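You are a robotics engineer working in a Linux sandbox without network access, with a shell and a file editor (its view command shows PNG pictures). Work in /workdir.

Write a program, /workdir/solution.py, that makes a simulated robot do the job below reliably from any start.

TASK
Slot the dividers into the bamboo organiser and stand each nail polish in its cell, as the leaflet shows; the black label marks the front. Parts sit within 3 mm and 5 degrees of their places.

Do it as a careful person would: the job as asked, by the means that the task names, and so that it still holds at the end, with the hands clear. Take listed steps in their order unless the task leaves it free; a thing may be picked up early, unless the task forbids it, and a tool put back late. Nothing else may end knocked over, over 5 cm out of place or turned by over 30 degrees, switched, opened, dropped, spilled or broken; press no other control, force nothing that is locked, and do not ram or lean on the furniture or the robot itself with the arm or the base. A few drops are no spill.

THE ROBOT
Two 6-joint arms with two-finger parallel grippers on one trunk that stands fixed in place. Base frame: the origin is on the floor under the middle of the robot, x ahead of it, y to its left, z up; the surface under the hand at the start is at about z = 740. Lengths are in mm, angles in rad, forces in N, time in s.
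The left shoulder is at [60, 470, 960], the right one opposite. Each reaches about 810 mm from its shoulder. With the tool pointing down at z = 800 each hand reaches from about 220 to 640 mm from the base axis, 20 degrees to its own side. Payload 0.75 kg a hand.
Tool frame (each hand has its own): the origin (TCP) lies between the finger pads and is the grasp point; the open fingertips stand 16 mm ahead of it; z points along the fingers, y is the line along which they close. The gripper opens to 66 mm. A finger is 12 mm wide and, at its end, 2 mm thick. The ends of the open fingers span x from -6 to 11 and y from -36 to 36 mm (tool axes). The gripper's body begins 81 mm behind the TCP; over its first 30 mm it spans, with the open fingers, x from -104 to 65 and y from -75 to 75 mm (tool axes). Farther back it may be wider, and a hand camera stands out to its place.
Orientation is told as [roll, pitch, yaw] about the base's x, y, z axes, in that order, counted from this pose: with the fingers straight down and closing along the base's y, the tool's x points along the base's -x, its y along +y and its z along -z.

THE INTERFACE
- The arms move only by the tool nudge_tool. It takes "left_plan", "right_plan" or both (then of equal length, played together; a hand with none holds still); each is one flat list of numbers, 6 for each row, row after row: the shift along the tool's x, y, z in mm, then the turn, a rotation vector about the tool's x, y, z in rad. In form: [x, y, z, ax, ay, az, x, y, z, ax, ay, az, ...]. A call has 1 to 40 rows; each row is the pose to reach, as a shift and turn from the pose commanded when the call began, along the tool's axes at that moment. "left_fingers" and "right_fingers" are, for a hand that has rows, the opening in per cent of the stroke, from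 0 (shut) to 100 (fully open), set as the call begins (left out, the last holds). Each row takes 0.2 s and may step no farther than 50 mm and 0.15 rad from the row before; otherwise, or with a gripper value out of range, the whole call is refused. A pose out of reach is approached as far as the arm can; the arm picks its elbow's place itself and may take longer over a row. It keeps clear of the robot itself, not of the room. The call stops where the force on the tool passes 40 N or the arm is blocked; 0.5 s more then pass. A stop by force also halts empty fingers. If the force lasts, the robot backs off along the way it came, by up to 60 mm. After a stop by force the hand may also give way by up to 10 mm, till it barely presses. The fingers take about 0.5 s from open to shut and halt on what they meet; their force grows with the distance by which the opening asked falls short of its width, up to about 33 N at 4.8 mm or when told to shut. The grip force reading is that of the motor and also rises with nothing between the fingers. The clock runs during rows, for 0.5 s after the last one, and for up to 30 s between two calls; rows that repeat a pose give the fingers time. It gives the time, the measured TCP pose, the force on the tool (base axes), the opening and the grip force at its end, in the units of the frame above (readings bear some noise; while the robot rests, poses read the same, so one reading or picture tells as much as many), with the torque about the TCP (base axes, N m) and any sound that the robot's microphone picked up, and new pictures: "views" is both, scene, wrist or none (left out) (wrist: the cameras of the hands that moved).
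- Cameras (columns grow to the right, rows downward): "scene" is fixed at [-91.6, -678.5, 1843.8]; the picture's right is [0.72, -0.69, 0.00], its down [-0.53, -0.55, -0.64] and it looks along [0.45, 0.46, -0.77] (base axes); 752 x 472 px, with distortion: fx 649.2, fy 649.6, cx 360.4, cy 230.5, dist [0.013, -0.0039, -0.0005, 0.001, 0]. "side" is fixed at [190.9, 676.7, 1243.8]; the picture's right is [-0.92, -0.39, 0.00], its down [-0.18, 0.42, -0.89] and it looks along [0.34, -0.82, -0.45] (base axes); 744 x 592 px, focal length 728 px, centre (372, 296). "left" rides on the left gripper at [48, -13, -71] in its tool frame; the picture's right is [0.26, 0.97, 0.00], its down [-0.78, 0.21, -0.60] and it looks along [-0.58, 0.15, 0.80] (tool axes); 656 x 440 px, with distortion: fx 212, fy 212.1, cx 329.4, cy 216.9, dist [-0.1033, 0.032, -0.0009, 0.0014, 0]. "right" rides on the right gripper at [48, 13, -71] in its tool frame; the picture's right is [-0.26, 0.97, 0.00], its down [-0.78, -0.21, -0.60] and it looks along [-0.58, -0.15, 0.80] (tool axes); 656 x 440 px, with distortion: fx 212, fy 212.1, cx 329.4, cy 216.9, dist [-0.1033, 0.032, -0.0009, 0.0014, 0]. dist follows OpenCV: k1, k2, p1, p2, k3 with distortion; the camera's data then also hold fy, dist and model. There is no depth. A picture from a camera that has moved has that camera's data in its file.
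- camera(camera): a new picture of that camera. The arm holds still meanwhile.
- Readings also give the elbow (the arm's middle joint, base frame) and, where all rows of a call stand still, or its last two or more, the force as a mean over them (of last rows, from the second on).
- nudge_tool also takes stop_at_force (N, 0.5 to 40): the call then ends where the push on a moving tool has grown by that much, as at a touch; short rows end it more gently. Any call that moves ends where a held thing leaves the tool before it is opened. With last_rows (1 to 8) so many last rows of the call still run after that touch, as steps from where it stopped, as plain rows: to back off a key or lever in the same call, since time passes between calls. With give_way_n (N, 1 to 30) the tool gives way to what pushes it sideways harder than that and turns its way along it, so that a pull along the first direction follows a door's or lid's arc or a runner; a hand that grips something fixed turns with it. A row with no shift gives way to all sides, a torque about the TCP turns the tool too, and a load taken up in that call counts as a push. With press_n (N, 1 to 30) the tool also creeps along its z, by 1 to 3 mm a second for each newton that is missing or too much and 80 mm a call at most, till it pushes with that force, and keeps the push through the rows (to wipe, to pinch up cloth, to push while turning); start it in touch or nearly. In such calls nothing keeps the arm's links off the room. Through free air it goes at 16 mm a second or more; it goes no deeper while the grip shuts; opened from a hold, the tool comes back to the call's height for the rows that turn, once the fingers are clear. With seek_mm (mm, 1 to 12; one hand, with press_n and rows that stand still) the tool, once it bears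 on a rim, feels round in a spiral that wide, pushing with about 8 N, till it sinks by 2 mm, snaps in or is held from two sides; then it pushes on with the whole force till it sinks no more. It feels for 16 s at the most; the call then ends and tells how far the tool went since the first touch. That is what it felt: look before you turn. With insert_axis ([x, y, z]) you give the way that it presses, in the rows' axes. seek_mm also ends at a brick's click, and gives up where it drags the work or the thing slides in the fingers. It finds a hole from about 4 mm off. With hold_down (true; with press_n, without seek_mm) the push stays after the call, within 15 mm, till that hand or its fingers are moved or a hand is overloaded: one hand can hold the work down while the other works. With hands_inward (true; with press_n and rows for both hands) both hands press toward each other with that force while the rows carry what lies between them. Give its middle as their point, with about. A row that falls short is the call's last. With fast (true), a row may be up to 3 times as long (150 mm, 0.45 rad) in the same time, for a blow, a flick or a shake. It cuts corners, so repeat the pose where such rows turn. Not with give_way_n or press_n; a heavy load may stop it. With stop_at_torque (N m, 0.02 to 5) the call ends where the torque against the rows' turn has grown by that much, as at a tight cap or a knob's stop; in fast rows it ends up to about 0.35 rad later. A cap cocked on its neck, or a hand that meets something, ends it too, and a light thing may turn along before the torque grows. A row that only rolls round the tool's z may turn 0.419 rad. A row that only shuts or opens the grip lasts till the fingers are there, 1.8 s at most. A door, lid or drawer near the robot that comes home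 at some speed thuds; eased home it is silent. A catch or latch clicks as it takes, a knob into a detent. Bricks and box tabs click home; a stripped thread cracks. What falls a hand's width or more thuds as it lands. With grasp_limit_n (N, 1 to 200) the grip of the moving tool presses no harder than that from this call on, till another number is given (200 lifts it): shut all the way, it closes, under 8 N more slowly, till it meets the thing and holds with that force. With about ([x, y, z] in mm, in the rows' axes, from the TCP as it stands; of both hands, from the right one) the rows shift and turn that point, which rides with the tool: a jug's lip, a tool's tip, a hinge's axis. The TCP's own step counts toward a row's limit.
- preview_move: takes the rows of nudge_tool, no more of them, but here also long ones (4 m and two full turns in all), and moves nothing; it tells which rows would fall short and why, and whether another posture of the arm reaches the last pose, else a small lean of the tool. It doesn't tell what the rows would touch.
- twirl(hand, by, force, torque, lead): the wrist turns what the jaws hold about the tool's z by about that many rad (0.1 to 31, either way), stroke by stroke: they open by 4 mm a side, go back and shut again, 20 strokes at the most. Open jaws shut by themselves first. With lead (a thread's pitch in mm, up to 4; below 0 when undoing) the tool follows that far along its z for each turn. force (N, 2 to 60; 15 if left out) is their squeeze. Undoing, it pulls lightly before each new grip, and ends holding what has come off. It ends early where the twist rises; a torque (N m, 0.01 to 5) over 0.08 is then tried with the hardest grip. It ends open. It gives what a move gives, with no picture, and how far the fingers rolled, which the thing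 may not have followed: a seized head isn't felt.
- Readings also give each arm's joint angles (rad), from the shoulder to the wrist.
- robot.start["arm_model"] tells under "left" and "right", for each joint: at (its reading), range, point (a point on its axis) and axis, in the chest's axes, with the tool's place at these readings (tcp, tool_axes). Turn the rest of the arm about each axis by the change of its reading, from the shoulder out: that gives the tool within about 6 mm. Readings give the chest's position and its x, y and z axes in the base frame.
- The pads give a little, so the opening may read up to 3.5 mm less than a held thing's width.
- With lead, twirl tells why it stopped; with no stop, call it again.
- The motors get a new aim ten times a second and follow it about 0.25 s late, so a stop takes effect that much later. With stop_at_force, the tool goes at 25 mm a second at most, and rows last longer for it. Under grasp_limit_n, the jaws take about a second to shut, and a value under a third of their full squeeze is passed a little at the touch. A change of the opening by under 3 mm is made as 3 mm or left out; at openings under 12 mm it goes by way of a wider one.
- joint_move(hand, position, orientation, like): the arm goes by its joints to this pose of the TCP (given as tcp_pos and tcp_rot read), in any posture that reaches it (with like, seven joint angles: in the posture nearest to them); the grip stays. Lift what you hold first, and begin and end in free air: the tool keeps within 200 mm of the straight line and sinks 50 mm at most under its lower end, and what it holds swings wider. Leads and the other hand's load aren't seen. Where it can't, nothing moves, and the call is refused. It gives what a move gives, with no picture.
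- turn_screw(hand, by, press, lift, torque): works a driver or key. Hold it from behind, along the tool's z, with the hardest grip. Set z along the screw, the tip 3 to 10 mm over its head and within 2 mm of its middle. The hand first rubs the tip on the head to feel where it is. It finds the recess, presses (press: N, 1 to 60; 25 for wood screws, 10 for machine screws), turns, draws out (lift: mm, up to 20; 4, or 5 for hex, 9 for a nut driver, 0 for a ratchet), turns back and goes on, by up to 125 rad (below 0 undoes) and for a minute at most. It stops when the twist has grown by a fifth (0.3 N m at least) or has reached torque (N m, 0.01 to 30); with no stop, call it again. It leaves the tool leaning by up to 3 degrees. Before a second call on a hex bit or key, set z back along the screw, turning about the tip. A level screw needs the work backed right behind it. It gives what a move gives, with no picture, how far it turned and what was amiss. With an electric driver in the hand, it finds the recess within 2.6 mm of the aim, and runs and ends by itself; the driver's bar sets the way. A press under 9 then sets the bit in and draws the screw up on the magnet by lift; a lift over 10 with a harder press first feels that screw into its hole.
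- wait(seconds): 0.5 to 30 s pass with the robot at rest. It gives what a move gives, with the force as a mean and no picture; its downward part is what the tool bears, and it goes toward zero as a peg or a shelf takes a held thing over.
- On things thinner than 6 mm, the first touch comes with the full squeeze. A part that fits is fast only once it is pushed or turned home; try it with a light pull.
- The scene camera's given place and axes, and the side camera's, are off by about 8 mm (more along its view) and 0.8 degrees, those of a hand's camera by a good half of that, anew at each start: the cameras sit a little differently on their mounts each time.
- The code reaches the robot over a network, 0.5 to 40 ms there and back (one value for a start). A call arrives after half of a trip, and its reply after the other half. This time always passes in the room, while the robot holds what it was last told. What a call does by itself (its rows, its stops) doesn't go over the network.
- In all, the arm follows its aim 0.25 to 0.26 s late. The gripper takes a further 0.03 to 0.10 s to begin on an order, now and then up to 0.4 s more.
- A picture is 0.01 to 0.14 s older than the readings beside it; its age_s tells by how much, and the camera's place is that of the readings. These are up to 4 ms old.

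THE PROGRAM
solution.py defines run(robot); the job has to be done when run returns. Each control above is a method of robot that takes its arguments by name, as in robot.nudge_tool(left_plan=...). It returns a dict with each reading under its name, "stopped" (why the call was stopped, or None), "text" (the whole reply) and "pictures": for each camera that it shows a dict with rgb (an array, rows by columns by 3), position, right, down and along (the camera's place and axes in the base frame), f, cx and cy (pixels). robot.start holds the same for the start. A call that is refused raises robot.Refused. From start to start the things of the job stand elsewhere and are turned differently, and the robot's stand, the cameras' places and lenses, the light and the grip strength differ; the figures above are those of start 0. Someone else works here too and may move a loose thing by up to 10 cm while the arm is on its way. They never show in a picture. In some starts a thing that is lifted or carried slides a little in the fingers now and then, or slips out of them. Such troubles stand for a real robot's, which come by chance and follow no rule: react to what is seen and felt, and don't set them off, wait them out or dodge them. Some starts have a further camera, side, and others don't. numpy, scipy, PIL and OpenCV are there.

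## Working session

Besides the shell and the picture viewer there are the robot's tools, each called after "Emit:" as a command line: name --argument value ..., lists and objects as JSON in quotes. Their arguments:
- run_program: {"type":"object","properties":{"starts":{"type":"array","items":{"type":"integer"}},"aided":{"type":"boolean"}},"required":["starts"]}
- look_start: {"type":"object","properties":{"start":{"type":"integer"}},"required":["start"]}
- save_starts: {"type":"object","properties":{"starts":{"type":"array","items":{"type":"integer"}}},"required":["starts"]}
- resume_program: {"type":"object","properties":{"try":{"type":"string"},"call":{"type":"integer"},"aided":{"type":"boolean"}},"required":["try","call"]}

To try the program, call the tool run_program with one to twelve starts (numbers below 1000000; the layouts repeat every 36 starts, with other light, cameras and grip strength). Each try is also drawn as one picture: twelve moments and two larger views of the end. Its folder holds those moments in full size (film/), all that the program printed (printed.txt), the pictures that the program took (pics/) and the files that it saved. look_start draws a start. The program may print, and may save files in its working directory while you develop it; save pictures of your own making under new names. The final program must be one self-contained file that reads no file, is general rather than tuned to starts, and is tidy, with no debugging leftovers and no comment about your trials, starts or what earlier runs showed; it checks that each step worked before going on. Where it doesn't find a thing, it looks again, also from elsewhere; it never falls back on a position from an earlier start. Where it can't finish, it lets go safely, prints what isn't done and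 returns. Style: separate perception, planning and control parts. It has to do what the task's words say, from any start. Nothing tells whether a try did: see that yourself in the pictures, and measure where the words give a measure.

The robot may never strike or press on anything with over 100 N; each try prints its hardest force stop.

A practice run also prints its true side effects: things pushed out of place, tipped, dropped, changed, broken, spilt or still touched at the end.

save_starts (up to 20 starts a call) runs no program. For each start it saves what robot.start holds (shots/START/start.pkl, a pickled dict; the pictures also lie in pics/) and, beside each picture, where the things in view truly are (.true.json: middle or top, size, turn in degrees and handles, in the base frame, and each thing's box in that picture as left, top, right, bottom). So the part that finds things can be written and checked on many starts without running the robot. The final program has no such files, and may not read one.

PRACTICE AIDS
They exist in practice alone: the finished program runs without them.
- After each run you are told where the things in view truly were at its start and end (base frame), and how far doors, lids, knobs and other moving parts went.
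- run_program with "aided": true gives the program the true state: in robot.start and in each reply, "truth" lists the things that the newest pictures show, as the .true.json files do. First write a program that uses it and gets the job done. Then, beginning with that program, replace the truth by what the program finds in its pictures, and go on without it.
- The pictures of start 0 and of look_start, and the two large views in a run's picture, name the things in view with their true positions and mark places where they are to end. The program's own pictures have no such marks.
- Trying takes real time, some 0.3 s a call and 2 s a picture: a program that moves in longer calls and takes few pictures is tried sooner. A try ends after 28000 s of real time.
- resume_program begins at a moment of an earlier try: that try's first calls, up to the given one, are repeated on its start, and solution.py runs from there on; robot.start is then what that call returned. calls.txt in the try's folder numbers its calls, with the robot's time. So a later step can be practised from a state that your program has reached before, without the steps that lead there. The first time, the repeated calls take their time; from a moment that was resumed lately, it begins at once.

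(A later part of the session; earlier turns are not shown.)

Emit:
run_program --starts '[182,185,189,191,196,197]'

```text
start 182: the program ran to its end; ended at 3193 s after 1486 calls; force stops 4, the hardest at 68 N; side effects: none; picture: runs/040_start182/film.png
truly, at the start (base frame, mm): long divider middle [605.0, 421.0, 765.0], turned -2.0 degrees; long divider middle [603.0, 355.0, 765.0], turned -2.0 degrees; long divider middle [601.0, 289.0, 765.0], turned -2.0 degrees; short divider middle [606.0, 454.0, 765.0], turned -2.0 degrees; short divider middle [604.0, 388.0, 765.0], turned -2.0 degrees; short divider middle [602.0, 322.0, 765.0], turned -2.0 degrees; short divider middle [600.0, 256.0, 765.0], turned -2.0 degrees; nail polish bottle middle [642.0, -237.0, 784.0], turned -90.0 degrees; nail polish bottle middle [578.0, -163.0, 784.0], turned -90.0 degrees; nail polish bottle middle [514.0, -237.0, 784.0], turned -90.0 degrees; nail polish bottle middle [706.0, -163.0, 784.0], turned -90.0 degrees; nail polish bottle middle [514.0, -163.0, 784.0], turned -90.0 degrees; nail polish bottle middle [578.0, -237.0, 784.0], turned -90.0 degrees; nail polish bottle middle [642.0, -163.0, 784.0], turned -90.0 degrees; bamboo organiser middle [590.0, 60.0, 763.0], turned -90.0 degrees
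truly, at the end (base frame, mm): long divider middle [303.0, 93.0, 788.0], turned 179.0 degrees; long divider middle [602.0, 249.0, 761.0], turned -4.0 degrees; long divider middle [366.0, -22.0, 766.0], turned -92.0 degrees; short divider middle [614.0, 338.0, 765.0], turned -4.0 degrees; short divider middle [633.0, 280.0, 760.0], turned -5.0 degrees; short divider middle [312.0, -98.0, 766.0], turned -2.0 degrees; short divider middle [596.0, 160.0, 760.0], turned -2.0 degrees; nail polish bottle middle [642.0, -237.0, 784.0], turned -90.0 degrees; nail polish bottle middle [578.0, -163.0, 784.0], turned -90.0 degrees; nail polish bottle middle [514.0, -237.0, 784.0], turned -90.0 degrees; nail polish bottle middle [706.0, -163.0, 784.0], turned -90.0 degrees; nail polish bottle middle [514.0, -163.0, 784.0], turned -90.0 degrees; nail polish bottle middle [578.0, -237.0, 784.0], turned -90.0 degrees; nail polish bottle middle [642.0, -163.0, 784.0], turned -90.0 degrees; divider tray middle [600.0, 240.0, 749.0], turned -94.0 degrees; white tray middle [610.0, -200.0, 745.0], turned -90.0 degrees
[409] GAVE UP Error divider 4
[698] GAVE UP Error divider 6
[869] GAVE UP Error divider 1
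[1239] GAVE UP Error divider 3
[1420] GAVE UP Error divider 5
calls 1486 looks 659 real 3149 cpu 593

start 185: the program ran to its end; ended at 3293 s after 1661 calls; force stops 8, the hardest at 51 N; side effects: none; picture: runs/040_start185/film.png
truly, at the start (base frame, mm): long divider middle [556.0, 290.0, 765.0], turned -4.0 degrees; long divider middle [551.0, 224.0, 765.0], turned -4.0 degrees; long divider middle [546.0, 159.0, 765.0], turned -4.0 degrees; short divider middle [559.0, 323.0, 765.0], turned -4.0 degrees; short divider middle [554.0, 257.0, 765.0], turned -4.0 degrees; short divider middle [549.0, 191.0, 765.0], turned -4.0 degrees; short divider middle [544.0, 126.0, 765.0], turned -4.0 degrees; nail polish bottle middle [592.0, -387.0, 784.0], turned -90.0 degrees; nail polish bottle middle [528.0, -313.0, 784.0], turned -90.0 degrees; nail polish bottle middle [464.0, -387.0, 784.0], turned -90.0 degrees; nail polish bottle middle [656.0, -313.0, 784.0], turned -90.0 degrees; nail polish bottle middle [464.0, -313.0, 784.0], turned -90.0 degrees; nail polish bottle middle [528.0, -387.0, 784.0], turned -90.0 degrees; nail polish bottle middle [592.0, -313.0, 784.0], turned -90.0 degrees; bamboo organiser middle [540.0, -90.0, 763.0], turned -90.0 degrees; white tray middle [560.0, -350.0, 745.0], turned -90.0 degrees
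truly, at the end (base frame, mm): long divider middle [277.0, -11.0, 766.0], turned -105.0 degrees; long divider middle [547.0, 222.0, 764.0], turned -8.0 degrees; long divider middle [543.0, 112.0, 761.0], turned -8.0 degrees; short divider middle [307.0, -98.0, 766.0], turned -15.0 degrees; short divider middle [586.0, 222.0, 764.0], turned -8.0 degrees; short divider middle [571.0, 188.0, 760.0], turned -10.0 degrees; short divider middle [544.0, 89.0, 769.0], turned -9.0 degrees; nail polish bottle middle [592.0, -387.0, 784.0], turned -90.0 degrees; nail polish bottle middle [528.0, -313.0, 784.0], turned -90.0 degrees; nail polish bottle middle [464.0, -387.0, 784.0], turned -90.0 degrees; nail polish bottle middle [656.0, -313.0, 784.0], turned -90.0 degrees; nail polish bottle middle [464.0, -313.0, 784.0], turned -90.0 degrees; nail polish bottle middle [528.0, -387.0, 784.0], turned -90.0 degrees; nail polish bottle middle [592.0, -313.0, 784.0], turned -90.0 degrees; white tray middle [560.0, -350.0, 745.0], turned -90.0 degrees; divider tray middle [551.0, 202.0, 749.0], turned -98.0 degrees
[259] GAVE UP Error divider 2
[481] GAVE UP Error divider 4
[897] GAVE UP Error divider 1
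[1267] GAVE UP Error divider 3
[1607] GAVE UP Error divider 5
calls 1661 looks 751 real 3338 cpu 701

start 189: the program ran to its end; ended at 2179 s after 1176 calls; force stops 4, the hardest at 48 N; side effects: none; picture: runs/040_start189/film.png
truly, at the start (base frame, mm): long divider middle [553.0, 249.0, 765.0], turned -1.0 degrees; long divider middle [552.0, 183.0, 765.0], turned -1.0 degrees; long divider middle [550.0, 117.0, 765.0], turned -1.0 degrees; short divider middle [554.0, 282.0, 765.0], turned -1.0 degrees; short divider middle [552.0, 216.0, 765.0], turned -1.0 degrees; short divider middle [551.0, 150.0, 765.0], turned -1.0 degrees; short divider middle [549.0, 84.0, 765.0], turned -1.0 degrees; nail polish bottle middle [592.0, -437.0, 784.0], turned -90.0 degrees; nail polish bottle middle [528.0, -363.0, 784.0], turned -90.0 degrees; nail polish bottle middle [464.0, -437.0, 784.0], turned -90.0 degrees; nail polish bottle middle [656.0, -363.0, 784.0], turned -90.0 degrees; nail polish bottle middle [464.0, -363.0, 784.0], turned -90.0 degrees; nail polish bottle middle [528.0, -437.0, 784.0], turned -90.0 degrees; nail polish bottle middle [592.0, -363.0, 784.0], turned -90.0 degrees; divider tray middle [552.0, 183.0, 749.0], turned -91.0 degrees; bamboo organiser middle [540.0, -140.0, 763.0], turned -90.0 degrees
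truly, at the end (base frame, mm): long divider middle [562.0, 261.0, 761.0], turned -2.0 degrees; long divider middle [351.0, -82.0, 766.0], turned -125.0 degrees; long divider middle [392.0, -112.0, 766.0], turned -125.0 degrees; short divider middle [306.0, -144.0, 766.0], turned -35.0 degrees; short divider middle [548.0, 234.0, 760.0], turned -2.0 degrees; short divider middle [365.0, -61.0, 766.0], turned -35.0 degrees; short divider middle [542.0, 51.0, 749.0], turned -2.0 degrees; nail polish bottle middle [592.0, -437.0, 784.0], turned -90.0 degrees; nail polish bottle middle [528.0, -363.0, 784.0], turned -90.0 degrees; nail polish bottle middle [464.0, -437.0, 784.0], turned -90.0 degrees; nail polish bottle middle [656.0, -363.0, 784.0], turned -90.0 degrees; nail polish bottle middle [464.0, -363.0, 784.0], turned -90.0 degrees; nail polish bottle middle [528.0, -437.0, 784.0], turned -90.0 degrees; nail polish bottle middle [592.0, -363.0, 784.0], turned -90.0 degrees; white tray middle [560.0, -400.0, 745.0], turned -90.0 degrees; divider tray middle [551.0, 186.0, 749.0], turned -92.0 degrees
[288] GAVE UP Error divider 6
[481] GAVE UP Error divider 1
[1092] GAVE UP Error divider 5
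calls 1176 looks 571 real 2196 cpu 319

start 191: the program ran to its end; ended at 2071 s after 933 calls; force stops 0; side effects: none; picture: runs/040_start191/film.png
truly, at the start (base frame, mm): long divider middle [555.0, 390.0, 765.0], turned -2.0 degrees; long divider middle [553.0, 324.0, 765.0], turned -2.0 degrees; long divider middle [551.0, 258.0, 765.0], turned -2.0 degrees; short divider middle [556.0, 423.0, 765.0], turned -2.0 degrees; short divider middle [554.0, 357.0, 765.0], turned -2.0 degrees; short divider middle [552.0, 291.0, 765.0], turned -2.0 degrees; short divider middle [549.0, 225.0, 765.0], turned -2.0 degrees; nail polish bottle middle [592.0, -287.0, 784.0], turned -90.0 degrees; nail polish bottle middle [528.0, -213.0, 784.0], turned -90.0 degrees; nail polish bottle middle [464.0, -287.0, 784.0], turned -90.0 degrees; nail polish bottle middle [656.0, -213.0, 784.0], turned -90.0 degrees; nail polish bottle middle [464.0, -213.0, 784.0], turned -90.0 degrees; nail polish bottle middle [528.0, -287.0, 784.0], turned -90.0 degrees; nail polish bottle middle [592.0, -213.0, 784.0], turned -90.0 degrees; bamboo organiser middle [540.0, 10.0, 763.0], turned -90.0 degrees; divider tray middle [553.0, 324.0, 749.0], turned -92.0 degrees
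truly, at the end (base frame, mm): long divider middle [347.0, 430.0, 742.0], turned 63.0 degrees; long divider middle [312.0, -14.0, 766.0], turned -98.0 degrees; long divider middle [262.0, -7.0, 766.0], turned -98.0 degrees; short divider middle [302.0, -89.0, 766.0], turned 172.0 degrees; short divider middle [309.0, -39.0, 766.0], turned -8.0 degrees; short divider middle [315.0, 12.0, 766.0], turned -8.0 degrees; short divider middle [323.0, 62.0, 766.0], turned -8.0 degrees; nail polish bottle middle [592.0, -287.0, 784.0], turned -90.0 degrees; nail polish bottle middle [528.0, -213.0, 784.0], turned -90.0 degrees; nail polish bottle middle [464.0, -287.0, 784.0], turned -90.0 degrees; nail polish bottle middle [656.0, -213.0, 784.0], turned -90.0 degrees; nail polish bottle middle [464.0, -213.0, 784.0], turned -90.0 degrees; nail polish bottle middle [528.0, -287.0, 784.0], turned -90.0 degrees; nail polish bottle middle [592.0, -213.0, 784.0], turned -90.0 degrees; white tray middle [560.0, -250.0, 745.0], turned -90.0 degrees; divider tray middle [578.0, 204.0, 749.0], turned -101.0 degrees
[339] GAVE UP Error divider 2
calls 933 looks 366 real 2178 cpu 384

start 196: the program ran to its end; ended at 1560 s after 782 calls; force stops 1, the hardest at 40 N; side effects: none; picture: runs/040_start196/film.png
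truly, at the start (base frame, mm): long divider middle [605.0, 328.0, 765.0], turned 2.0 degrees; long divider middle [608.0, 263.0, 765.0], turned 2.0 degrees; long divider middle [611.0, 197.0, 765.0], turned 2.0 degrees; short divider middle [604.0, 361.0, 765.0], turned 2.0 degrees; short divider middle [607.0, 296.0, 765.0], turned 2.0 degrees; short divider middle [609.0, 230.0, 765.0], turned 2.0 degrees; short divider middle [612.0, 164.0, 765.0], turned 2.0 degrees; nail polish bottle middle [642.0, -337.0, 784.0], turned -90.0 degrees; nail polish bottle middle [578.0, -263.0, 784.0], turned -90.0 degrees; nail polish bottle middle [514.0, -337.0, 784.0], turned -90.0 degrees; nail polish bottle middle [706.0, -263.0, 784.0], turned -90.0 degrees; nail polish bottle middle [514.0, -263.0, 784.0], turned -90.0 degrees; nail polish bottle middle [578.0, -337.0, 784.0], turned -90.0 degrees; nail polish bottle middle [642.0, -263.0, 784.0], turned -90.0 degrees
truly, at the end (base frame, mm): long divider middle [275.0, -7.0, 766.0], turned -101.0 degrees; long divider middle [325.0, -17.0, 766.0], turned -100.0 degrees; long divider middle [613.0, 220.0, 761.0], turned 1.0 degrees; short divider middle [311.0, -91.0, 766.0], turned -10.0 degrees; short divider middle [603.0, 292.0, 760.0], turned 0.0 degrees; short divider middle [330.0, 9.0, 766.0], turned -10.0 degrees; short divider middle [339.0, 59.0, 766.0], turned -10.0 degrees; nail polish bottle middle [642.0, -337.0, 784.0], turned -90.0 degrees; nail polish bottle middle [578.0, -263.0, 784.0], turned -90.0 degrees; nail polish bottle middle [514.0, -337.0, 784.0], turned -90.0 degrees; nail polish bottle middle [706.0, -263.0, 784.0], turned -90.0 degrees; nail polish bottle middle [514.0, -263.0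, 784.0], turned -90.0 degrees; nail polish bottle middle [578.0, -337.0, 784.0], turned -90.0 degrees; nail polish bottle middle [642.0, -263.0, 784.0], turned -90.0 degrees; white tray middle [610.0, -300.0, 745.0], turned -90.0 degrees; divider tray middle [609.0, 277.0, 749.0], turned -89.0 degrees
[329] GAVE UP Error divider 2
[709] GAVE UP Error divider 5
calls 782 looks 315 real 1675 cpu 262

start 197: the program ran to its end; ended at 1525 s after 828 calls; force stops 0; side effects: none; picture: runs/040_start197/film.png
truly, at the start (base frame, mm): long divider middle [555.0, 271.0, 765.0], turned -1.0 degrees; long divider middle [554.0, 205.0, 765.0], turned -1.0 degrees; long divider middle [553.0, 139.0, 765.0], turned -1.0 degrees; short divider middle [556.0, 304.0, 765.0], turned -1.0 degrees; short divider middle [555.0, 238.0, 765.0], turned -1.0 degrees; short divider middle [554.0, 172.0, 765.0], turned -1.0 degrees; short divider middle [553.0, 106.0, 765.0], turned -1.0 degrees; nail polish bottle middle [592.0, -387.0, 784.0], turned -90.0 degrees; nail polish bottle middle [528.0, -313.0, 784.0], turned -90.0 degrees; nail polish bottle middle [464.0, -387.0, 784.0], turned -90.0 degrees; nail polish bottle middle [656.0, -313.0, 784.0], turned -90.0 degrees; nail polish bottle middle [464.0, -313.0, 784.0], turned -90.0 degrees; nail polish bottle middle [528.0, -387.0, 784.0], turned -90.0 degrees; nail polish bottle middle [592.0, -313.0, 784.0], turned -90.0 degrees; divider tray middle [554.0, 205.0, 749.0], turned -91.0 degrees; bamboo organiser middle [540.0, -90.0, 763.0], turned -90.0 degrees
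truly, at the end (base frame, mm): long divider middle [283.0, -34.0, 766.0], turned -110.0 degrees; long divider middle [331.0, -51.0, 766.0], turned -110.0 degrees; long divider middle [379.0, -69.0, 766.0], turned -110.0 degrees; short divider middle [305.0, -124.0, 766.0], turned -20.0 degrees; short divider middle [554.0, 230.0, 760.0], turned -9.0 degrees; short divider middle [340.0, -27.0, 766.0], turned -20.0 degrees; short divider middle [357.0, 21.0, 766.0], turned -20.0 degrees; nail polish bottle middle [592.0, -387.0, 784.0], turned -90.0 degrees; nail polish bottle middle [528.0, -313.0, 784.0], turned -90.0 degrees; nail polish bottle middle [464.0, -387.0, 784.0], turned -90.0 degrees; nail polish bottle middle [656.0, -313.0, 784.0], turned -90.0 degrees; nail polish bottle middle [464.0, -313.0, 784.0], turned -90.0 degrees; nail polish bottle middle [528.0, -387.0, 784.0], turned -90.0 degrees; nail polish bottle middle [592.0, -313.0, 784.0], turned -90.0 degrees; white tray middle [560.0, -350.0, 745.0], turned -90.0 degrees; divider tray middle [558.0, 182.0, 749.0], turned -92.0 degrees
[775] GAVE UP Error divider 5
calls 828 looks 348 real 1601 cpu 197
```

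```bash
cd /workdir; for s in 182 185 189 191 196 197; do echo "== $s"; grep "INJECTED\|GAVE\|push_home [d]\|TROUBLE\|^      grip" runs/040_start$s/dbg.txt | awk '/INJECTED/{if(line)print line; line=$1" "$5" "$6; g=0; next} /grip/{if(!g&&line){ match($0,/z-axis \[[^]]*\]/); line=line" "substr($0,RSTART+7,RLENGTH-7)}; g=1; next} /slipped/{line=line" s"; next} /not to be found/{line=line" F"; next} /not in the fingers/{line=line" N"; next} /not seen in/{line=line" U"; next} /not where/{line=line" W"; next} /out of reach/{line=line" R"; next} /cannot be brought/{line=line" D"; next} /groove/{line=line" G"; next} /GAVE/{line=line" GAVEUP"; next} /push_home/{if(substr($0,1,1)=="[")line=line" ok"; next} /TROUBLE/{line=line" ("$3" "$4" "$5" "$6" "$7" "$8")"} END{print line}' | cut -c1-260; done
```

```text
== 182
[38] 2 h=56 s [0.04 1.   0.04] W W N ok
[154] 4 h=65 s [-0.    0.57  0.82] N N N W N W N (stopped in row 2 (left hand):) (stopped in row 7 (left hand):) (stopped in row 5 (left hand):) (stopped in row 5 (left hand):) GAVEUP
[419] 6 h=52 s [0.02 0.92 0.39] N N (long divider 6 does not stay) N N N N N W N N GAVEUP
[713] 1 h=59 s [ 0.04  1.   -0.02] (short divider 1 does not stay) R R R R R R R R R R GAVEUP
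[884] 3 h=50 s [ 0.04  1.   -0.03] (short divider 3 does not stay) (short divider 3 does not stay) (short divider 3 does not stay) (short divider 3 does not stay) R D N N F N F GAVEUP
[1247] 5 h=57 s [ 0.06  0.8  -0.6 ] W W R R W R W R W W W GAVEUP
[1429] 7 h=35 s [ 0.06 -0.03  1.  ] ok
== 185
[34] 2 h=64 s [-0.03 -0.48  0.88] N N W N N N N N (stopped in row 6 (left hand):) (stopped in row 6 (left hand):) (stopped in row 6 (left hand):) GAVEUP
[269] 4 h=64 s [-0.11 -0.78  0.62] N (stopped in row 7 (left hand):) (stopped in row 7 (left hand):) (stopped in row 7 (left hand):) (stopped in row 6 (left hand):) (stopped in row 6 (left hand):) R R W N R GAVEUP
[489] 6 h=35 s [ 0. -0.  1.] ok
[536] 1 h=44 s F F [ 0.11  0.78 -0.62] R F F F F F R R F GAVEUP
[912] 3 h=64 s F [ 0.11  0.78 -0.61] R F R F R R R F F F GAVEUP W
[1290] 5 h=41 s [ 0.11  0.71 -0.69] R F F F F F R F F F GAVEUP
[1615] 7 h=33 s [ 0.01 -0.    1.  ] ok
== 189
[53] 2 h=48 s [ 0.   -0.07  1.  ] ok
[103] 4 h=37 s [0.   0.01 1.  ] ok
[150] 6 h=56 s [-0.05 -0.55 -0.83] R R R R R R R R R R R GAVEUP
[310] 1 h=50 s [-0.03 -0.96 -0.27] N R R (stopped in row 7 (left hand):) (stopped in row 2 (left hand):) R (stopped in row 7 (left hand):) R R R R GAVEUP
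[489] 3 h=60 s [ 0.04  1.   -0.02] D ok
[561] 5 h=32 s [-0.08  1.   -0.02] (short divider 5 does not stay) (short divider 5 does not stay) (short divider 5 does not stay) W (not found: the rack  ) W (short divider 5 does not stay) W (short divider 5 does not stay) W W GAVEUP N (stopped in row 8 (lef
[1130] 7 h=62 s [-0.06 -0.    1.  ] ok
== 191
[33] 2 h=59 s [0.03 0.93 0.36] N N (long divider 2 does not stay) F N F N N N N R GAVEUP
[347] 4 h=33 s [0. 0. 1.] ok
[394] 6 h=52 s [-0.03  1.   -0.01] D W (long divider 6 does not stay) R N N N N N N ok
[676] 1 h=47 s [0.01 0.01 1.  ] ok
[723] 3 h=31 s [0.01 0.   1.  ] ok
[770] 5 h=36 s [0. 0. 1.] D ok
[837] 7 h=58 s [-0.2  -0.98 -0.02] D D ok
== 196
[33] 2 h=59 s [-0.04  0.99 -0.12] N N F F N N N N N F F GAVEUP
[337] 4 h=42 s [0. 0. 1.] ok
[384] 6 h=47 s [0. 0. 1.] ok
[431] 1 h=63 s [0.01 0.01 1.  ] ok N W
[521] 3 h=37 s [0.   0.01 1.  ] ok
[572] 5 h=50 s [-0.01  0.78 -0.62] R R R R R R R R R R R GAVEUP
[717] 7 h=56 s [0. 0. 1.] ok (stopped in row 8 (left hand):) ok
== 197
[33] 2 h=44 s [0.   0.01 1.  ] ok
[80] 4 h=60 s [0. 0. 1.] ok
[126] 6 h=50 s [0.02 0.93 0.38] N N N ok
[236] 1 h=39 s [0.01 0.02 1.  ] ok
[283] 3 h=55 s F [0.27 0.96 0.06] D ok
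[396] 5 h=49 s F F F F F F F F F F F GAVEUP [ 0. -0.  1.]
[783] 7 h=58 s [0. 0. 1.] ok
```

```bash
cd /workdir && ls && cat dev/opts.json && wc -l src/* && ls runs | tail -30
```

```text
build.py
dev
pics
runs
shots
solution.py
src
start0
tmp
{"slip":[30,65,2.0],"only":["divider 1","divider 2","divider 3","divider 4","divider 5","divider 6","divider 7"]}
     7 src/00_head.py
   219 src/10_geometry.py
   242 src/20_models.py
   321 src/30_vision.py
   103 src/40_estimate.py
   272 src/50_scene.py
   269 src/60_planning.py
   141 src/65_places.py
   211 src/70_control.py
   248 src/80_worker.py
   329 src/90_job.py
  2362 total
037_start117
037_start123
037_start124
037_start125
037_start127
037_start134
037_start136
037_start143
037_start146
038_start127
038_start150
038_start155
039_start160
039_start161
039_start162
039_start163
039_start164
039_start165
039_start170
039_start172
039_start175
039_start179
039_start180
039_start181
040_start182
040_start185
040_start189
040_start191
040_start196
040_start197
```

```bash
cd /workdir && cat src/00_head* src/10_geometry* src/20_models*
```

```text
"""Slots seven dividers into a bamboo organiser and stands seven nail polishes in their cells.

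The hands' cameras find the organiser, the rack of dividers and the bottles. Edge models of these are fitted to
the pictures, and one Kalman filter turns the fits into the parts' poses and the soft arms' true poses. Both hands
slide the organiser within easy reach, the left hand puts the dividers in, the right hand the bottles, and both
slide it back. Each step is checked in pictures and tried again if it fails; dropped parts are looked for.
"""
import collections
import itertools

import cv2
import numpy as np
from scipy.sparse import coo_matrix
from scipy.sparse.csgraph import dijkstra
from scipy.spatial import cKDTree
from scipy.spatial.transform import Rotation

# --------------------------------------------------------------------------------------------------
# Geometry: poses are 4 x 4 matrices, twists are [shift, rotation vector], lengths are in mm.
# --------------------------------------------------------------------------------------------------

X, Y, Z = np.eye(3)
DOWNWARD, HALF_TURN = np.diag([-1.0, 1.0, -1.0]), np.diag([-1.0, -1.0, 1.0, 1.0])


def unit(vectors):
    vectors = np.asarray(vectors, float)
    return vectors / np.maximum(np.linalg.norm(vectors, axis=-1, keepdims=True), 1e-9)


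def wrap(angle):
    return (angle + np.pi) % (2 * np.pi) - np.pi


def skew(v):
    return np.array([[0, -v[2], v[1]], [v[2], 0, -v[0]], [-v[1], v[0], 0.0]])


def turn(axis, angle):
    k = skew(axis)
    return np.eye(3) + np.sin(angle) * k + (1 - np.cos(angle)) * k @ k


def pose(position=(0, 0, 0), rotation=None):
    result = np.eye(4)
    result[:3, 3] = position
    if rotation is not None:
        result[:3, :3] = rotation
    return result


def flat_pose(x, y, z, yaw):
    return pose((x, y, z), turn(Z, yaw))


def yaw_of(place):
    return np.arctan2(place[1, 0], place[0, 0])


def inverse(place):
    return pose(-place[:3, :3].T @ place[:3, 3], place[:3, :3].T)


def apply(place, points):
    return np.asarray(points, float) @ place[:3, :3].T + place[:3, 3]


def shifted(place, shift):
    return pose(place[:3, 3] + shift, place[:3, :3])


def twist_pose(twist):
    return pose(twist[:3], turn(unit(twist[3:]), np.linalg.norm(twist[3:])))


def pose_twist(place):
    return np.r_[place[:3, 3], Rotation.from_matrix(place[:3, :3]).as_rotvec()]


def gap(start, end):
    """The shift and the turn from one pose to another, along the axes of their common frame."""
    return np.r_[end[:3, 3] - start[:3, 3], Rotation.from_matrix(end[:3, :3] @ start[:3, :3].T).as_rotvec()]


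def distance(start, end, lever=200.0):
    """How far apart two poses are, a turn counting as the way it makes at the end of a lever."""
    return np.linalg.norm(gap(start, end) * np.repeat([1, lever], 3))


def blend(start, end, part):
    step = gap(start, end) * part
    return pose(start[:3, 3] + step[:3], twist_pose(step)[:3, :3] @ start[:3, :3])


def turn_about(point, axis, angle):
    rotation = turn(axis, angle)
    return pose(point - rotation @ point, rotation)


def nearest_half_turn(place, reference):
    """The pose, or the same turned by half a turn about its z, whichever is nearer to the reference."""
    return place if place[:3, 0] @ reference[:3, 0] >= 0 else place @ HALF_TURN


def rectangle(place, half):
    return apply(place, [(x * half[0], y * half[1], 0) for x, y in ((1, 1), (-1, 1), (-1, -1), (1, -1))])[:, :2]


def lattice(low, high, spacing):
    """Points that fill a box."""
    size = np.subtract(high, low)
    counts = np.maximum(np.rint(size / spacing), 1).astype(int)
    return low + (np.indices(counts).reshape(3, -1).T + 0.5) / counts * size


def adjoint(place):
    rotation = place[:3, :3]
    return np.block([[rotation, skew(place[:3, 3]) @ rotation], [np.zeros((3, 3)), rotation]])


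def spread(shift, degrees):
    """The covariance of a twist with these standard deviations."""
    return np.diag(np.r_[np.broadcast_to(shift, 3), np.radians(np.broadcast_to(degrees, 3))] ** 2)


def tool_pose(position, yaw, tilt=0.0):
    """The tool pointing down, its tip swung by tilt toward the heading yaw."""
    return pose(position, turn(Z, yaw) @ DOWNWARD @ turn(Y, -tilt))


class Chain:
    """The kinematics of one arm."""

    JOINTS = [0, 1, 3, 4, 5, 6]
    LEVER = np.r_[1, 1, 1, 200, 200, 200]
    MARGIN = np.array([0.1, 0.035, 0.3, 0.1, 0.06, 0.1])

    def __init__(self, model, chest):
        self.zero = np.array(model["at"])[self.JOINTS]
        self.low, self.high = np.array(model["range"])[self.JOINTS].T
        self.points = apply(chest, np.array(model["point"])[self.JOINTS])
        self.axes = unit(np.array(model["axis"])[self.JOINTS] @ chest[:3, :3].T)
        self.home = chest @ pose(model["tcp"], Rotation.from_matrix(np.array(model["tool_axes"]).T).as_matrix())
        self.shoulder = self.points[1]
        self.wrist = apply(inverse(self.home), self.points[4])
        upper_arm = turn(self.axes[1], self.high[1] - 0.08 - self.zero[1]) @ (self.points[2] - self.shoulder)
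        self.lowest_elbow = np.array([np.hypot(*upper_arm[:2]), upper_arm[2]])
        self.forearm = np.linalg.norm(self.points[4] - self.points[2])

    def forward(self, angles):
        """The tool's pose, and the joints' twists in the base frame as columns."""
        place, twists = np.eye(4), np.zeros((6, 6))
        for i, (axis, point, angle) in enumerate(zip(self.axes, self.points, angles - self.zero)):
            twists[3:, i] = place[:3, :3] @ axis
            twists[:3, i] = skew(apply(place, point)) @ twists[3:, i]
            place = place @ turn_about(point, axis, angle)
        return place @ self.home, twists

    def refine(self, angles, position):
        """Coarse joint readings, changed as little as brings the tool to a finely read position."""
        place, twists = self.forward(angles)
        return angles + np.linalg.pinv((adjoint(pose(-place[:3, 3])) @ twists)[:3]) @ (position - place[:3, 3])

    def solve(self, goal, angles):
        """The joint angles near the given ones that reach the goal, or None."""
        angles = np.array(angles, float)
        for _ in range(40):
            place, twists = self.forward(angles)
            error = gap(place, goal) * self.LEVER
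            if np.abs(error).max() < 0.01:
                inside = (angles > self.low + self.MARGIN).all() and (angles < self.high - self.MARGIN).all()
                return angles if inside else None
            jacobian = adjoint(pose(-place[:3, 3])) @ twists * self.LEVER[:, None]
            step = np.linalg.solve(jacobian.T @ jacobian + np.eye(6), jacobian.T @ error)
            angles += step * min(1.0, 0.35 / np.abs(step).max())
        return None

    def posture(self, goal):
        """Elbow-up joint angles for the goal, or None."""
        offset = apply(goal, self.wrist) - self.shoulder
        zero_heading = np.arctan2(*np.cross(self.axes[1], Z)[1::-1])
        for flip in (0, np.pi):
            waist = wrap(self.zero[0] + (np.arctan2(offset[1], offset[0]) - zero_heading + flip) * self.axes[0][2])
            seed = np.array([waist, 0.0, 1.3, 0.0, 1.3, 0.0])
            place = self.forward(seed)[0]
            if (place[:3, 3] - self.shoulder)[:2] @ offset[:2] > 0:
                seed[5] = yaw_of(inverse(goal) @ place)
                return self.solve(goal, seed)
        return None

    @staticmethod
    def mirrored(angles):
        """The joint angles that give the same pose with the wrist rolled over."""
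        return np.r_[angles[:3], wrap(angles[3] + np.pi), -angles[4], wrap(angles[5] + np.pi)]

    def is_easy(self, goal):
        """Whether the goal is reached with the wrist well bent and not rolled far."""
        angles = self.posture(goal)
        return angles is not None and angles[4] > 0.25 and abs(angles[3]) < 1.4 and abs(angles[5]) < 2.8

    def line(self, start, end, step):
        """Poses on a straight line, closer at its ends. If an even turn would wring the wrist, they turn as the joints do."""
        def parts(length):
            return (1 - np.cos(np.linspace(0, np.pi, int(1.5 * length / step) + 3)[1:])) / 2

        def is_smooth():
            return all(map(self.is_easy, poses)) and np.abs(np.diff([first, *map(self.posture, poses)], axis=0)).max() < 0.5

        poses = [blend(start, end, part) for part in parts(distance(start, end))]
        first, last = self.posture(start), self.posture(end)
        swing = 0 if first is None or last is None else np.abs(last - first).max()
        if swing < 1.2 or is_smooth():
            return poses
        return [pose(blend(start, end, part)[:3, 3], self.forward(first + (last - first) * part)[0][:3, :3])
                for part in parts(max(distance(start, end), 200 * swing))]

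    def excess(self, radius, height):
        """How far a wrist so far out from the shoulder and over it is beyond what elbow and shoulder allow."""
        by_elbow = np.hypot(radius, height) - 0.989 * (np.linalg.norm(self.lowest_elbow) + self.forearm)
        by_shoulder = np.hypot(np.maximum(radius - self.lowest_elbow[0], 0), np.minimum(height - self.lowest_elbow[1], 0))
        return np.maximum(by_elbow, by_shoulder - self.forearm)

    def overreach(self, tools):
        """How far these poses of the tool are beyond reach; below zero within it."""
        wrist = tools[..., :3, :3] @ self.wrist + tools[..., :3, 3] - self.shoulder
        return self.excess(np.linalg.norm(wrist[..., :2], axis=-1), wrist[..., 2])
# --------------------------------------------------------------------------------------------------
# Models: the parts, the hand and the leaflet's plan.
# The organiser's frame lies on the table under its middle, with x from the label to the back.
# A divider's frame is the middle of its top edge, with x along it. A bottle's is its foot.
# --------------------------------------------------------------------------------------------------

TABLE, TRAY_FLOOR = 740.0, 5.0
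ORGANISER_HALF = np.array([111.5, 137.0])
WALL, RIB, RIM, FLOOR, PITCH = 8.0, 4.0, 46.0, 6.0, 51.0
DIVIDER_HALF = {"long": 128.5, "short": 103.0}
DIVIDER_HEIGHT, DIVIDER_THICKNESS, NOTCH, NOTCH_MOUTH = 40.0, 5.0, 5.7, 8.0
DIVIDER_KINDS = {f"divider {i + 1}": kind for i, kind in enumerate(["short", "long"] * 3 + ["short"])}
RACK_HALF, LANE = np.array([140.0, 120.0]), 33.0
RACK_PLACES = {name: pose((0, (i - 3) * LANE, TRAY_FLOOR + DIVIDER_HEIGHT)) for i, name in enumerate(DIVIDER_KINDS)}
RACK_POSTS = np.array([(x, place[1, 3] + y, 18) for place in RACK_PLACES.values() for x in (-58, -46, 46, 58) for y in (-6, 6)])
BODY_RADIUS, CAP_RADIUS, CAP_MIDDLE, BOTTLE_HEIGHT = 18.0, 9.0, 60.0, 78.0
BOTTLE_PROFILE = np.array([(0, 0.3), (17.9, 0.3), (17.9, 33.9), (16.7, 36.7), (9.7, 42.4), (8.4, 78.2), (0, 78.3)])
FULL_OPENING, PAD_MIDDLE = 66.0, np.array([3.0, 0, 8])

# The leaflet: long dividers first, then the short ones, then the bottles.
SLOTS = dict(zip(sorted(DIVIDER_KINDS, key=DIVIDER_KINDS.get),
                 [flat_pose(x * PITCH, 0, RIM, -np.pi / 2) for x in (1, 0, -1)]
                 + [flat_pose(0, y * PITCH, RIM, 0) for y in (1.5, 0.5, -0.5, -1.5)]))
CELLS = {colour: pose((x * PITCH, y * PITCH, FLOOR)) for colour, x, y in (
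    ("red", 1.5, 2), ("orange", 1.5, 1), ("yellow", 1.5, 0), ("green", 1.5, -1), ("blue", 1.5, -2),
    ("pink", -0.5, 1), ("purple", -0.5, -1))}
PARTS = {**SLOTS, **CELLS}

# Hue, its tolerance (degrees) and the least saturation; and the same where a picture is overexposed.
TINTS = {"red": (2, 10, 0.5), "orange": (21, 9, 0.52), "yellow": (49, 10, 0.5), "green": (128, 28, 0.3),
         "blue": (218, 18, 0.42), "purple": (273, 22, 0.3), "pink": (336, 14, 0.15), "bamboo": (38, 22, 0.22)}
GLARING_TINTS = {"orange": (34, 9, 0.5), "yellow": (57, 9, 0.3), "pink": (316, 22, 0.1), "bamboo": (54, 14, 0.14)}

# Kinds of edge: of a lit top face, against what lies behind, of a notch, of wood on the lining, of a finger, of a bottle.
TOP, OUTLINE, CUT, BORDER, DARK, PAINT = range(6)


def title(name):
    return f"the {name} bottle" if name in CELLS else f"{DIVIDER_KINDS[name]} {name}" if name in SLOTS else f"the {name}"


def middle_of(name):
    return Z * (BOTTLE_HEIGHT if name in CELLS else -DIVIDER_HEIGHT) / 2


class Shape:
    """Boxes that hide what lies behind them, and points on the edges that a picture shows."""

    def __init__(self):
        self.boxes, self.rows = np.zeros((0, 2, 3)), np.zeros((0, 13))

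    def box(self, corner, opposite):
        self.boxes = np.concatenate([self.boxes, np.sort([corner, opposite], axis=0)[None]])

    def edge(self, start, end, face, outward, kind):
        """Points 1 mm apart on the edge where a face with this normal ends toward outward."""
        start, end = np.array(start, float), np.array(end, float)
        count = max(1, int(np.linalg.norm(end - start) - 1))
        along = unit(end - start)
        points = (start + end) / 2 + along * (np.arange(count) - (count - 1) / 2)[:, None]
        self.rows = np.vstack([self.rows, np.c_[points, np.tile(np.r_[along, face, outward, kind], (count, 1))]])

    def edges(self, eye):
        """The rows of the edge points that are turned toward the eye."""
        to_eye, kind = unit(eye - self.rows[:, :3]), self.rows[:, 12]
        facing, outer_facing = (to_eye * self.rows[:, 6:9]).sum(1), (to_eye * self.rows[:, 9:12]).sum(1)
        shown = (facing > np.where(kind == CUT, 0.2, 0.03)) & ((kind != OUTLINE) | (outer_facing < 0.02))
        return self.rows[shown | (kind == DARK)]

    def surface(self):
        """Points on the shape that a hand has to keep clear of."""
        return self.rows[::4, :3]

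    def filling(self, spacing):
        return np.vstack([lattice(low, high, spacing) for low, high in self.boxes])

    def hides(self, eye, points):
        ray = points - eye
        ray[np.abs(ray) < 1e-9] = 1e-9
        crossings = (self.boxes[None] - eye) / ray[:, None, None, :]
        enter, leave = crossings.min(2).max(2), crossings.max(2).min(2)
        return ((enter < leave) & (enter < 1) & (leave > 0)).any(1)


class BottleShape(Shape):
    """A solid of revolution, whose outline depends on where it is seen from."""

    def __init__(self, colour):
        super().__init__()
        self.colour = colour

    @staticmethod
    def radius(height):
        return np.interp(height, *BOTTLE_PROFILE[1:-1].T[::-1], 0, 0)

    def edges(self, eye):
        outline, rings = Shape(), []
        bearing, distance = np.arctan2(eye[1], eye[0]), np.hypot(eye[0], eye[1])
        normals = unit(np.diff(BOTTLE_PROFILE, axis=0)[:, ::-1] * (1, -1))
        for start, end, (out, up) in zip(BOTTLE_PROFILE[1:-2], BOTTLE_PROFILE[2:-1], normals[1:-1]):
            cosine = (start[0] * out + (start[1] - eye[2]) * up) / (out * distance + 1e-9)
            for side in (-1, 1) if abs(cosine) < 0.95 else ():
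                radial = turn(Z, bearing + side * np.arccos(cosine)) @ X
                plane = np.array([radial, Z])
                outline.edge(start @ plane, end @ plane, 0 * Z, (out, up) @ plane, PAINT)
        for (radius, height), below, above in zip(BOTTLE_PROFILE[1:-1], normals, normals[1:]):
            angles = np.arange(0, 2 * np.pi, 1 / radius)
            radial = np.c_[np.cos(angles), np.sin(angles), 0 * angles]
            points, faces = radial * radius + Z * height, [radial * out + Z * up for out, up in (below, above)]
            seen = [((eye - points) * face).sum(1) > 0 for face in faces]
            keep = (seen[0] != seen[1]) | seen[1] & (height > BOTTLE_HEIGHT - 1) & (unit(eye - Z * height)[2] > 0.3)
            outward = np.where((seen[0] & seen[1])[:, None], radial, unit(faces[0] + faces[1]))
            rings.append(np.c_[points, np.cross(Z, radial), 0 * points, outward, 0 * angles + PAINT][keep])
        return np.vstack([outline.rows] + rings)

    def surface(self):
        heights = np.r_[1, 17, 34, 48:BOTTLE_HEIGHT:9.8]
        return np.array([turn(Z, angle) @ (self.radius(z), 0, z) for z in heights for angle in np.arange(0, 6.2, np.pi / 5)])

    def filling(self, spacing):
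        points = lattice((-BODY_RADIUS, -BODY_RADIUS, 0), (BODY_RADIUS, BODY_RADIUS, BOTTLE_HEIGHT), spacing)
        return points[np.hypot(points[:, 0], points[:, 1]) < self.radius(points[:, 2])]

    def hides(self, eye, points):
        way = unit(eye - points)
        nearest = np.clip(((Z * BOTTLE_HEIGHT / 2 - points) * way).sum(1), 40, np.linalg.norm(eye - points, axis=1))
        samples = points[:, None] + way[:, None] * (nearest[:, None] + np.arange(-39, 42, 2.0))[..., None]
        return (np.hypot(samples[..., 0], samples[..., 1]) < self.radius(samples[..., 2])).any(1)


def between_slots(half, centres, width):
    ends = [-half] + [centre + side * width / 2 for centre in centres for side in (-1, 1)] + [half]
    return list(zip(ends[::2], ends[1::2]))


def grid_lines(count):
    return (np.arange(count) - (count - 1) / 2) * PITCH


def organiser_shape():
    shape = Shape()
    for axis, side in itertools.product((0, 1), (-1, 1)):
        out, along = np.eye(3)[axis] * side, np.eye(3)[1 - axis]
        span = along * ORGANISER_HALF[1 - axis]
        outer, groove, inner = (out * (ORGANISER_HALF[axis] - depth) for depth in (0, WALL, WALL + RIB))
        shape.box(outer - span, groove + span + Z * RIM)
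        shape.edge(outer - span + Z * RIM, outer + span + Z * RIM, Z, out, TOP)
        shape.edge(outer - span + Z * 2, outer + span + Z * 2, out, -Z, OUTLINE)
        ribs = between_slots(ORGANISER_HALF[1 - axis] - WALL - RIB, grid_lines(4 - axis), NOTCH_MOUTH)
        for i, (start, end) in enumerate(np.array(ribs)[..., None] * along):
            shape.box(inner + start, groove + end + Z * RIM)
            shape.edge(inner + start + Z * RIM, inner + end + Z * RIM, Z, -out, TOP)
            shape.edge(inner + start + Z * FLOOR, inner + end + Z * FLOOR, -out, -Z, BORDER)
            if i > 0:
                shape.edge(inner + start + Z * RIM, groove + start + Z * RIM, Z, -along, TOP)
            if i < len(ribs) - 1:
                shape.edge(inner + end + Z * RIM, groove + end + Z * RIM, Z, along, TOP)
    return shape


def divider_shape(kind):
    """Long dividers are notched from above, short ones from below."""
    shape = Shape()
    half, y, height = DIVIDER_HALF[kind], DIVIDER_THICKNESS / 2, DIVIDER_HEIGHT
    upper, lower = (grid_lines(4), []) if kind == "long" else ([], grid_lines(3))
    for notches, top in ((upper, 0), (lower, -height / 2)):
        for start, end in between_slots(half, notches, NOTCH):
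            shape.box((start, -y, top - height / 2), (end, y, top))
    for side in (-1, 1):
        for start, end in between_slots(half, upper, NOTCH_MOUTH):
            shape.edge((start, side * y, 0), (end, side * y, 0), Z, side * Y, TOP)
            x = end if side > 0 else start
            shape.edge((x, -y, 0), (x, y, 0), Z, side * X, TOP)
        for start, end in between_slots(half, lower, NOTCH_MOUTH):
            shape.edge((start, side * y, -height), (end, side * y, -height), side * Y, -Z, OUTLINE)
        for way in (-1, 1):
            corner = (way * half, side * y, 2 - height), (way * half, side * y, 0)
            shape.edge(*corner, side * Y, way * X, CUT)
            shape.edge(*corner, way * X, side * Y, OUTLINE)
            for notches, start in ((upper, -2), (lower, 2 - height)):
                for x in np.add(notches, way * NOTCH / 2):
                    shape.edge((x, side * y, start), (x, side * y, -height / 2), side * Y, -way * X, CUT)
    return shape


def fallen_shape(upright):
    """Of a divider that lies or leans, the outline of its lit face is what shows."""
    shape = Shape()
    rows = np.vstack([upright.rows, upright.rows[upright.rows[:, 12] == TOP][:, np.r_[0:6, 9:12, 6:9, 12]]])
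    shape.boxes, shape.rows = upright.boxes, rows[np.abs(rows[:, 7]) > 0.5]
    shape.rows[shape.rows[:, 12] == OUTLINE, 12] = TOP
    return shape


def joined(parts):
    """One shape from (shape, pose) pairs that are turned by about whole right angles."""
    whole = Shape()
    for shape, place in parts:
        rows = shape.rows.copy()
        rows[:, :12] = (rows[:, :12].reshape(-1, 3) @ place[:3, :3].T).reshape(-1, 12)
        rows[:, :3] += place[:3, 3]
        whole.rows = np.vstack([whole.rows, rows])
        for corners in shape.boxes:
            whole.box(*apply(place, corners))
    return whole


# One finger in the tool frame, y counted from its inner face: two convex hulls; its outline and its cut-out.
FINGER_HULLS = [np.array(corners, float) for corners in (
    [(8.4, 0, 15.6), (-1.4, 0, 15.5), (8.4, 2.3, 14.8), (20, 27, -42), (22, 3, -42), (-26, 7, -53), (-22, 22, -53)],
    [(31, 3, -51), (31, 26, -51), (24, 26, -42), (32, 28, -59), (28, 28, -67), (-26, 6, -53), (-26, 6, -68),
     (22, 3, -70), (22, 30, -70)])]
FINGER_OUTLINE = [((8.58, 2.25, 14.66), (17.18, 20.85, -28.17), Y), ((-0.59, -0.26, 15.62), (-23.66, 6.15, -47.47), -X),
                  ((8.45, -0.04, 14.72), (-1.32, -0.25, 14.35), Z), ((0.98, 2.21, -6.82), (-16.34, 7.01, -54.76), -X),
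                  ((-15.72, 7.22, -56.8), (-4.31, 7.31, -56.81), -Z), ((3.05, 2.32, -6.76), (6.0, 3.88, -22.09), X)]


def finger_shape(opening):
    shape = Shape()
    for side, (start, end, outward) in itertools.product((-1, 1), FINGER_OUTLINE):
        start, end = ((np.array(point) + Y * opening / 2) * (1, side, 1) for point in (start, end))
        shape.edge(start, end, np.zeros(3), outward * (1, side, 1), DARK)
    return shape


def hand_shape(opening):
    """Generous boxes round the fingers, the gripper's body, its camera and the wrist."""
    shape = Shape()
    for side, (back, front, thickness, high, low) in itertools.product((-1, 1), (
            (-7, 13, 6, 7, 17), (-10, 15, 11, -6, 7), (-14, 18, 16, -18, -6), (-16, 19, 19, -25, -18), (-18, 21, 22, -32, -25),
            (-26, 34, 32, -81, -32))):
        shape.box((back, side * (opening / 2 - 1), high), (front, side * (opening / 2 + thickness), low))
    shape.box((-42, -77, -125), (42, 77, -78))
    shape.box((30, -28, -105), (70, 28, -66))
    shape.box((-122, -28, -160), (-30, 28, -92))
    shape.box((-45, -45, -260), (45, 45, -120))
    return shape


ORGANISER = organiser_shape()
DIVIDERS = {kind: divider_shape(kind) for kind in DIVIDER_HALF}
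FALLEN_DIVIDERS = {kind: fallen_shape(shape) for kind, shape in DIVIDERS.items()}
```

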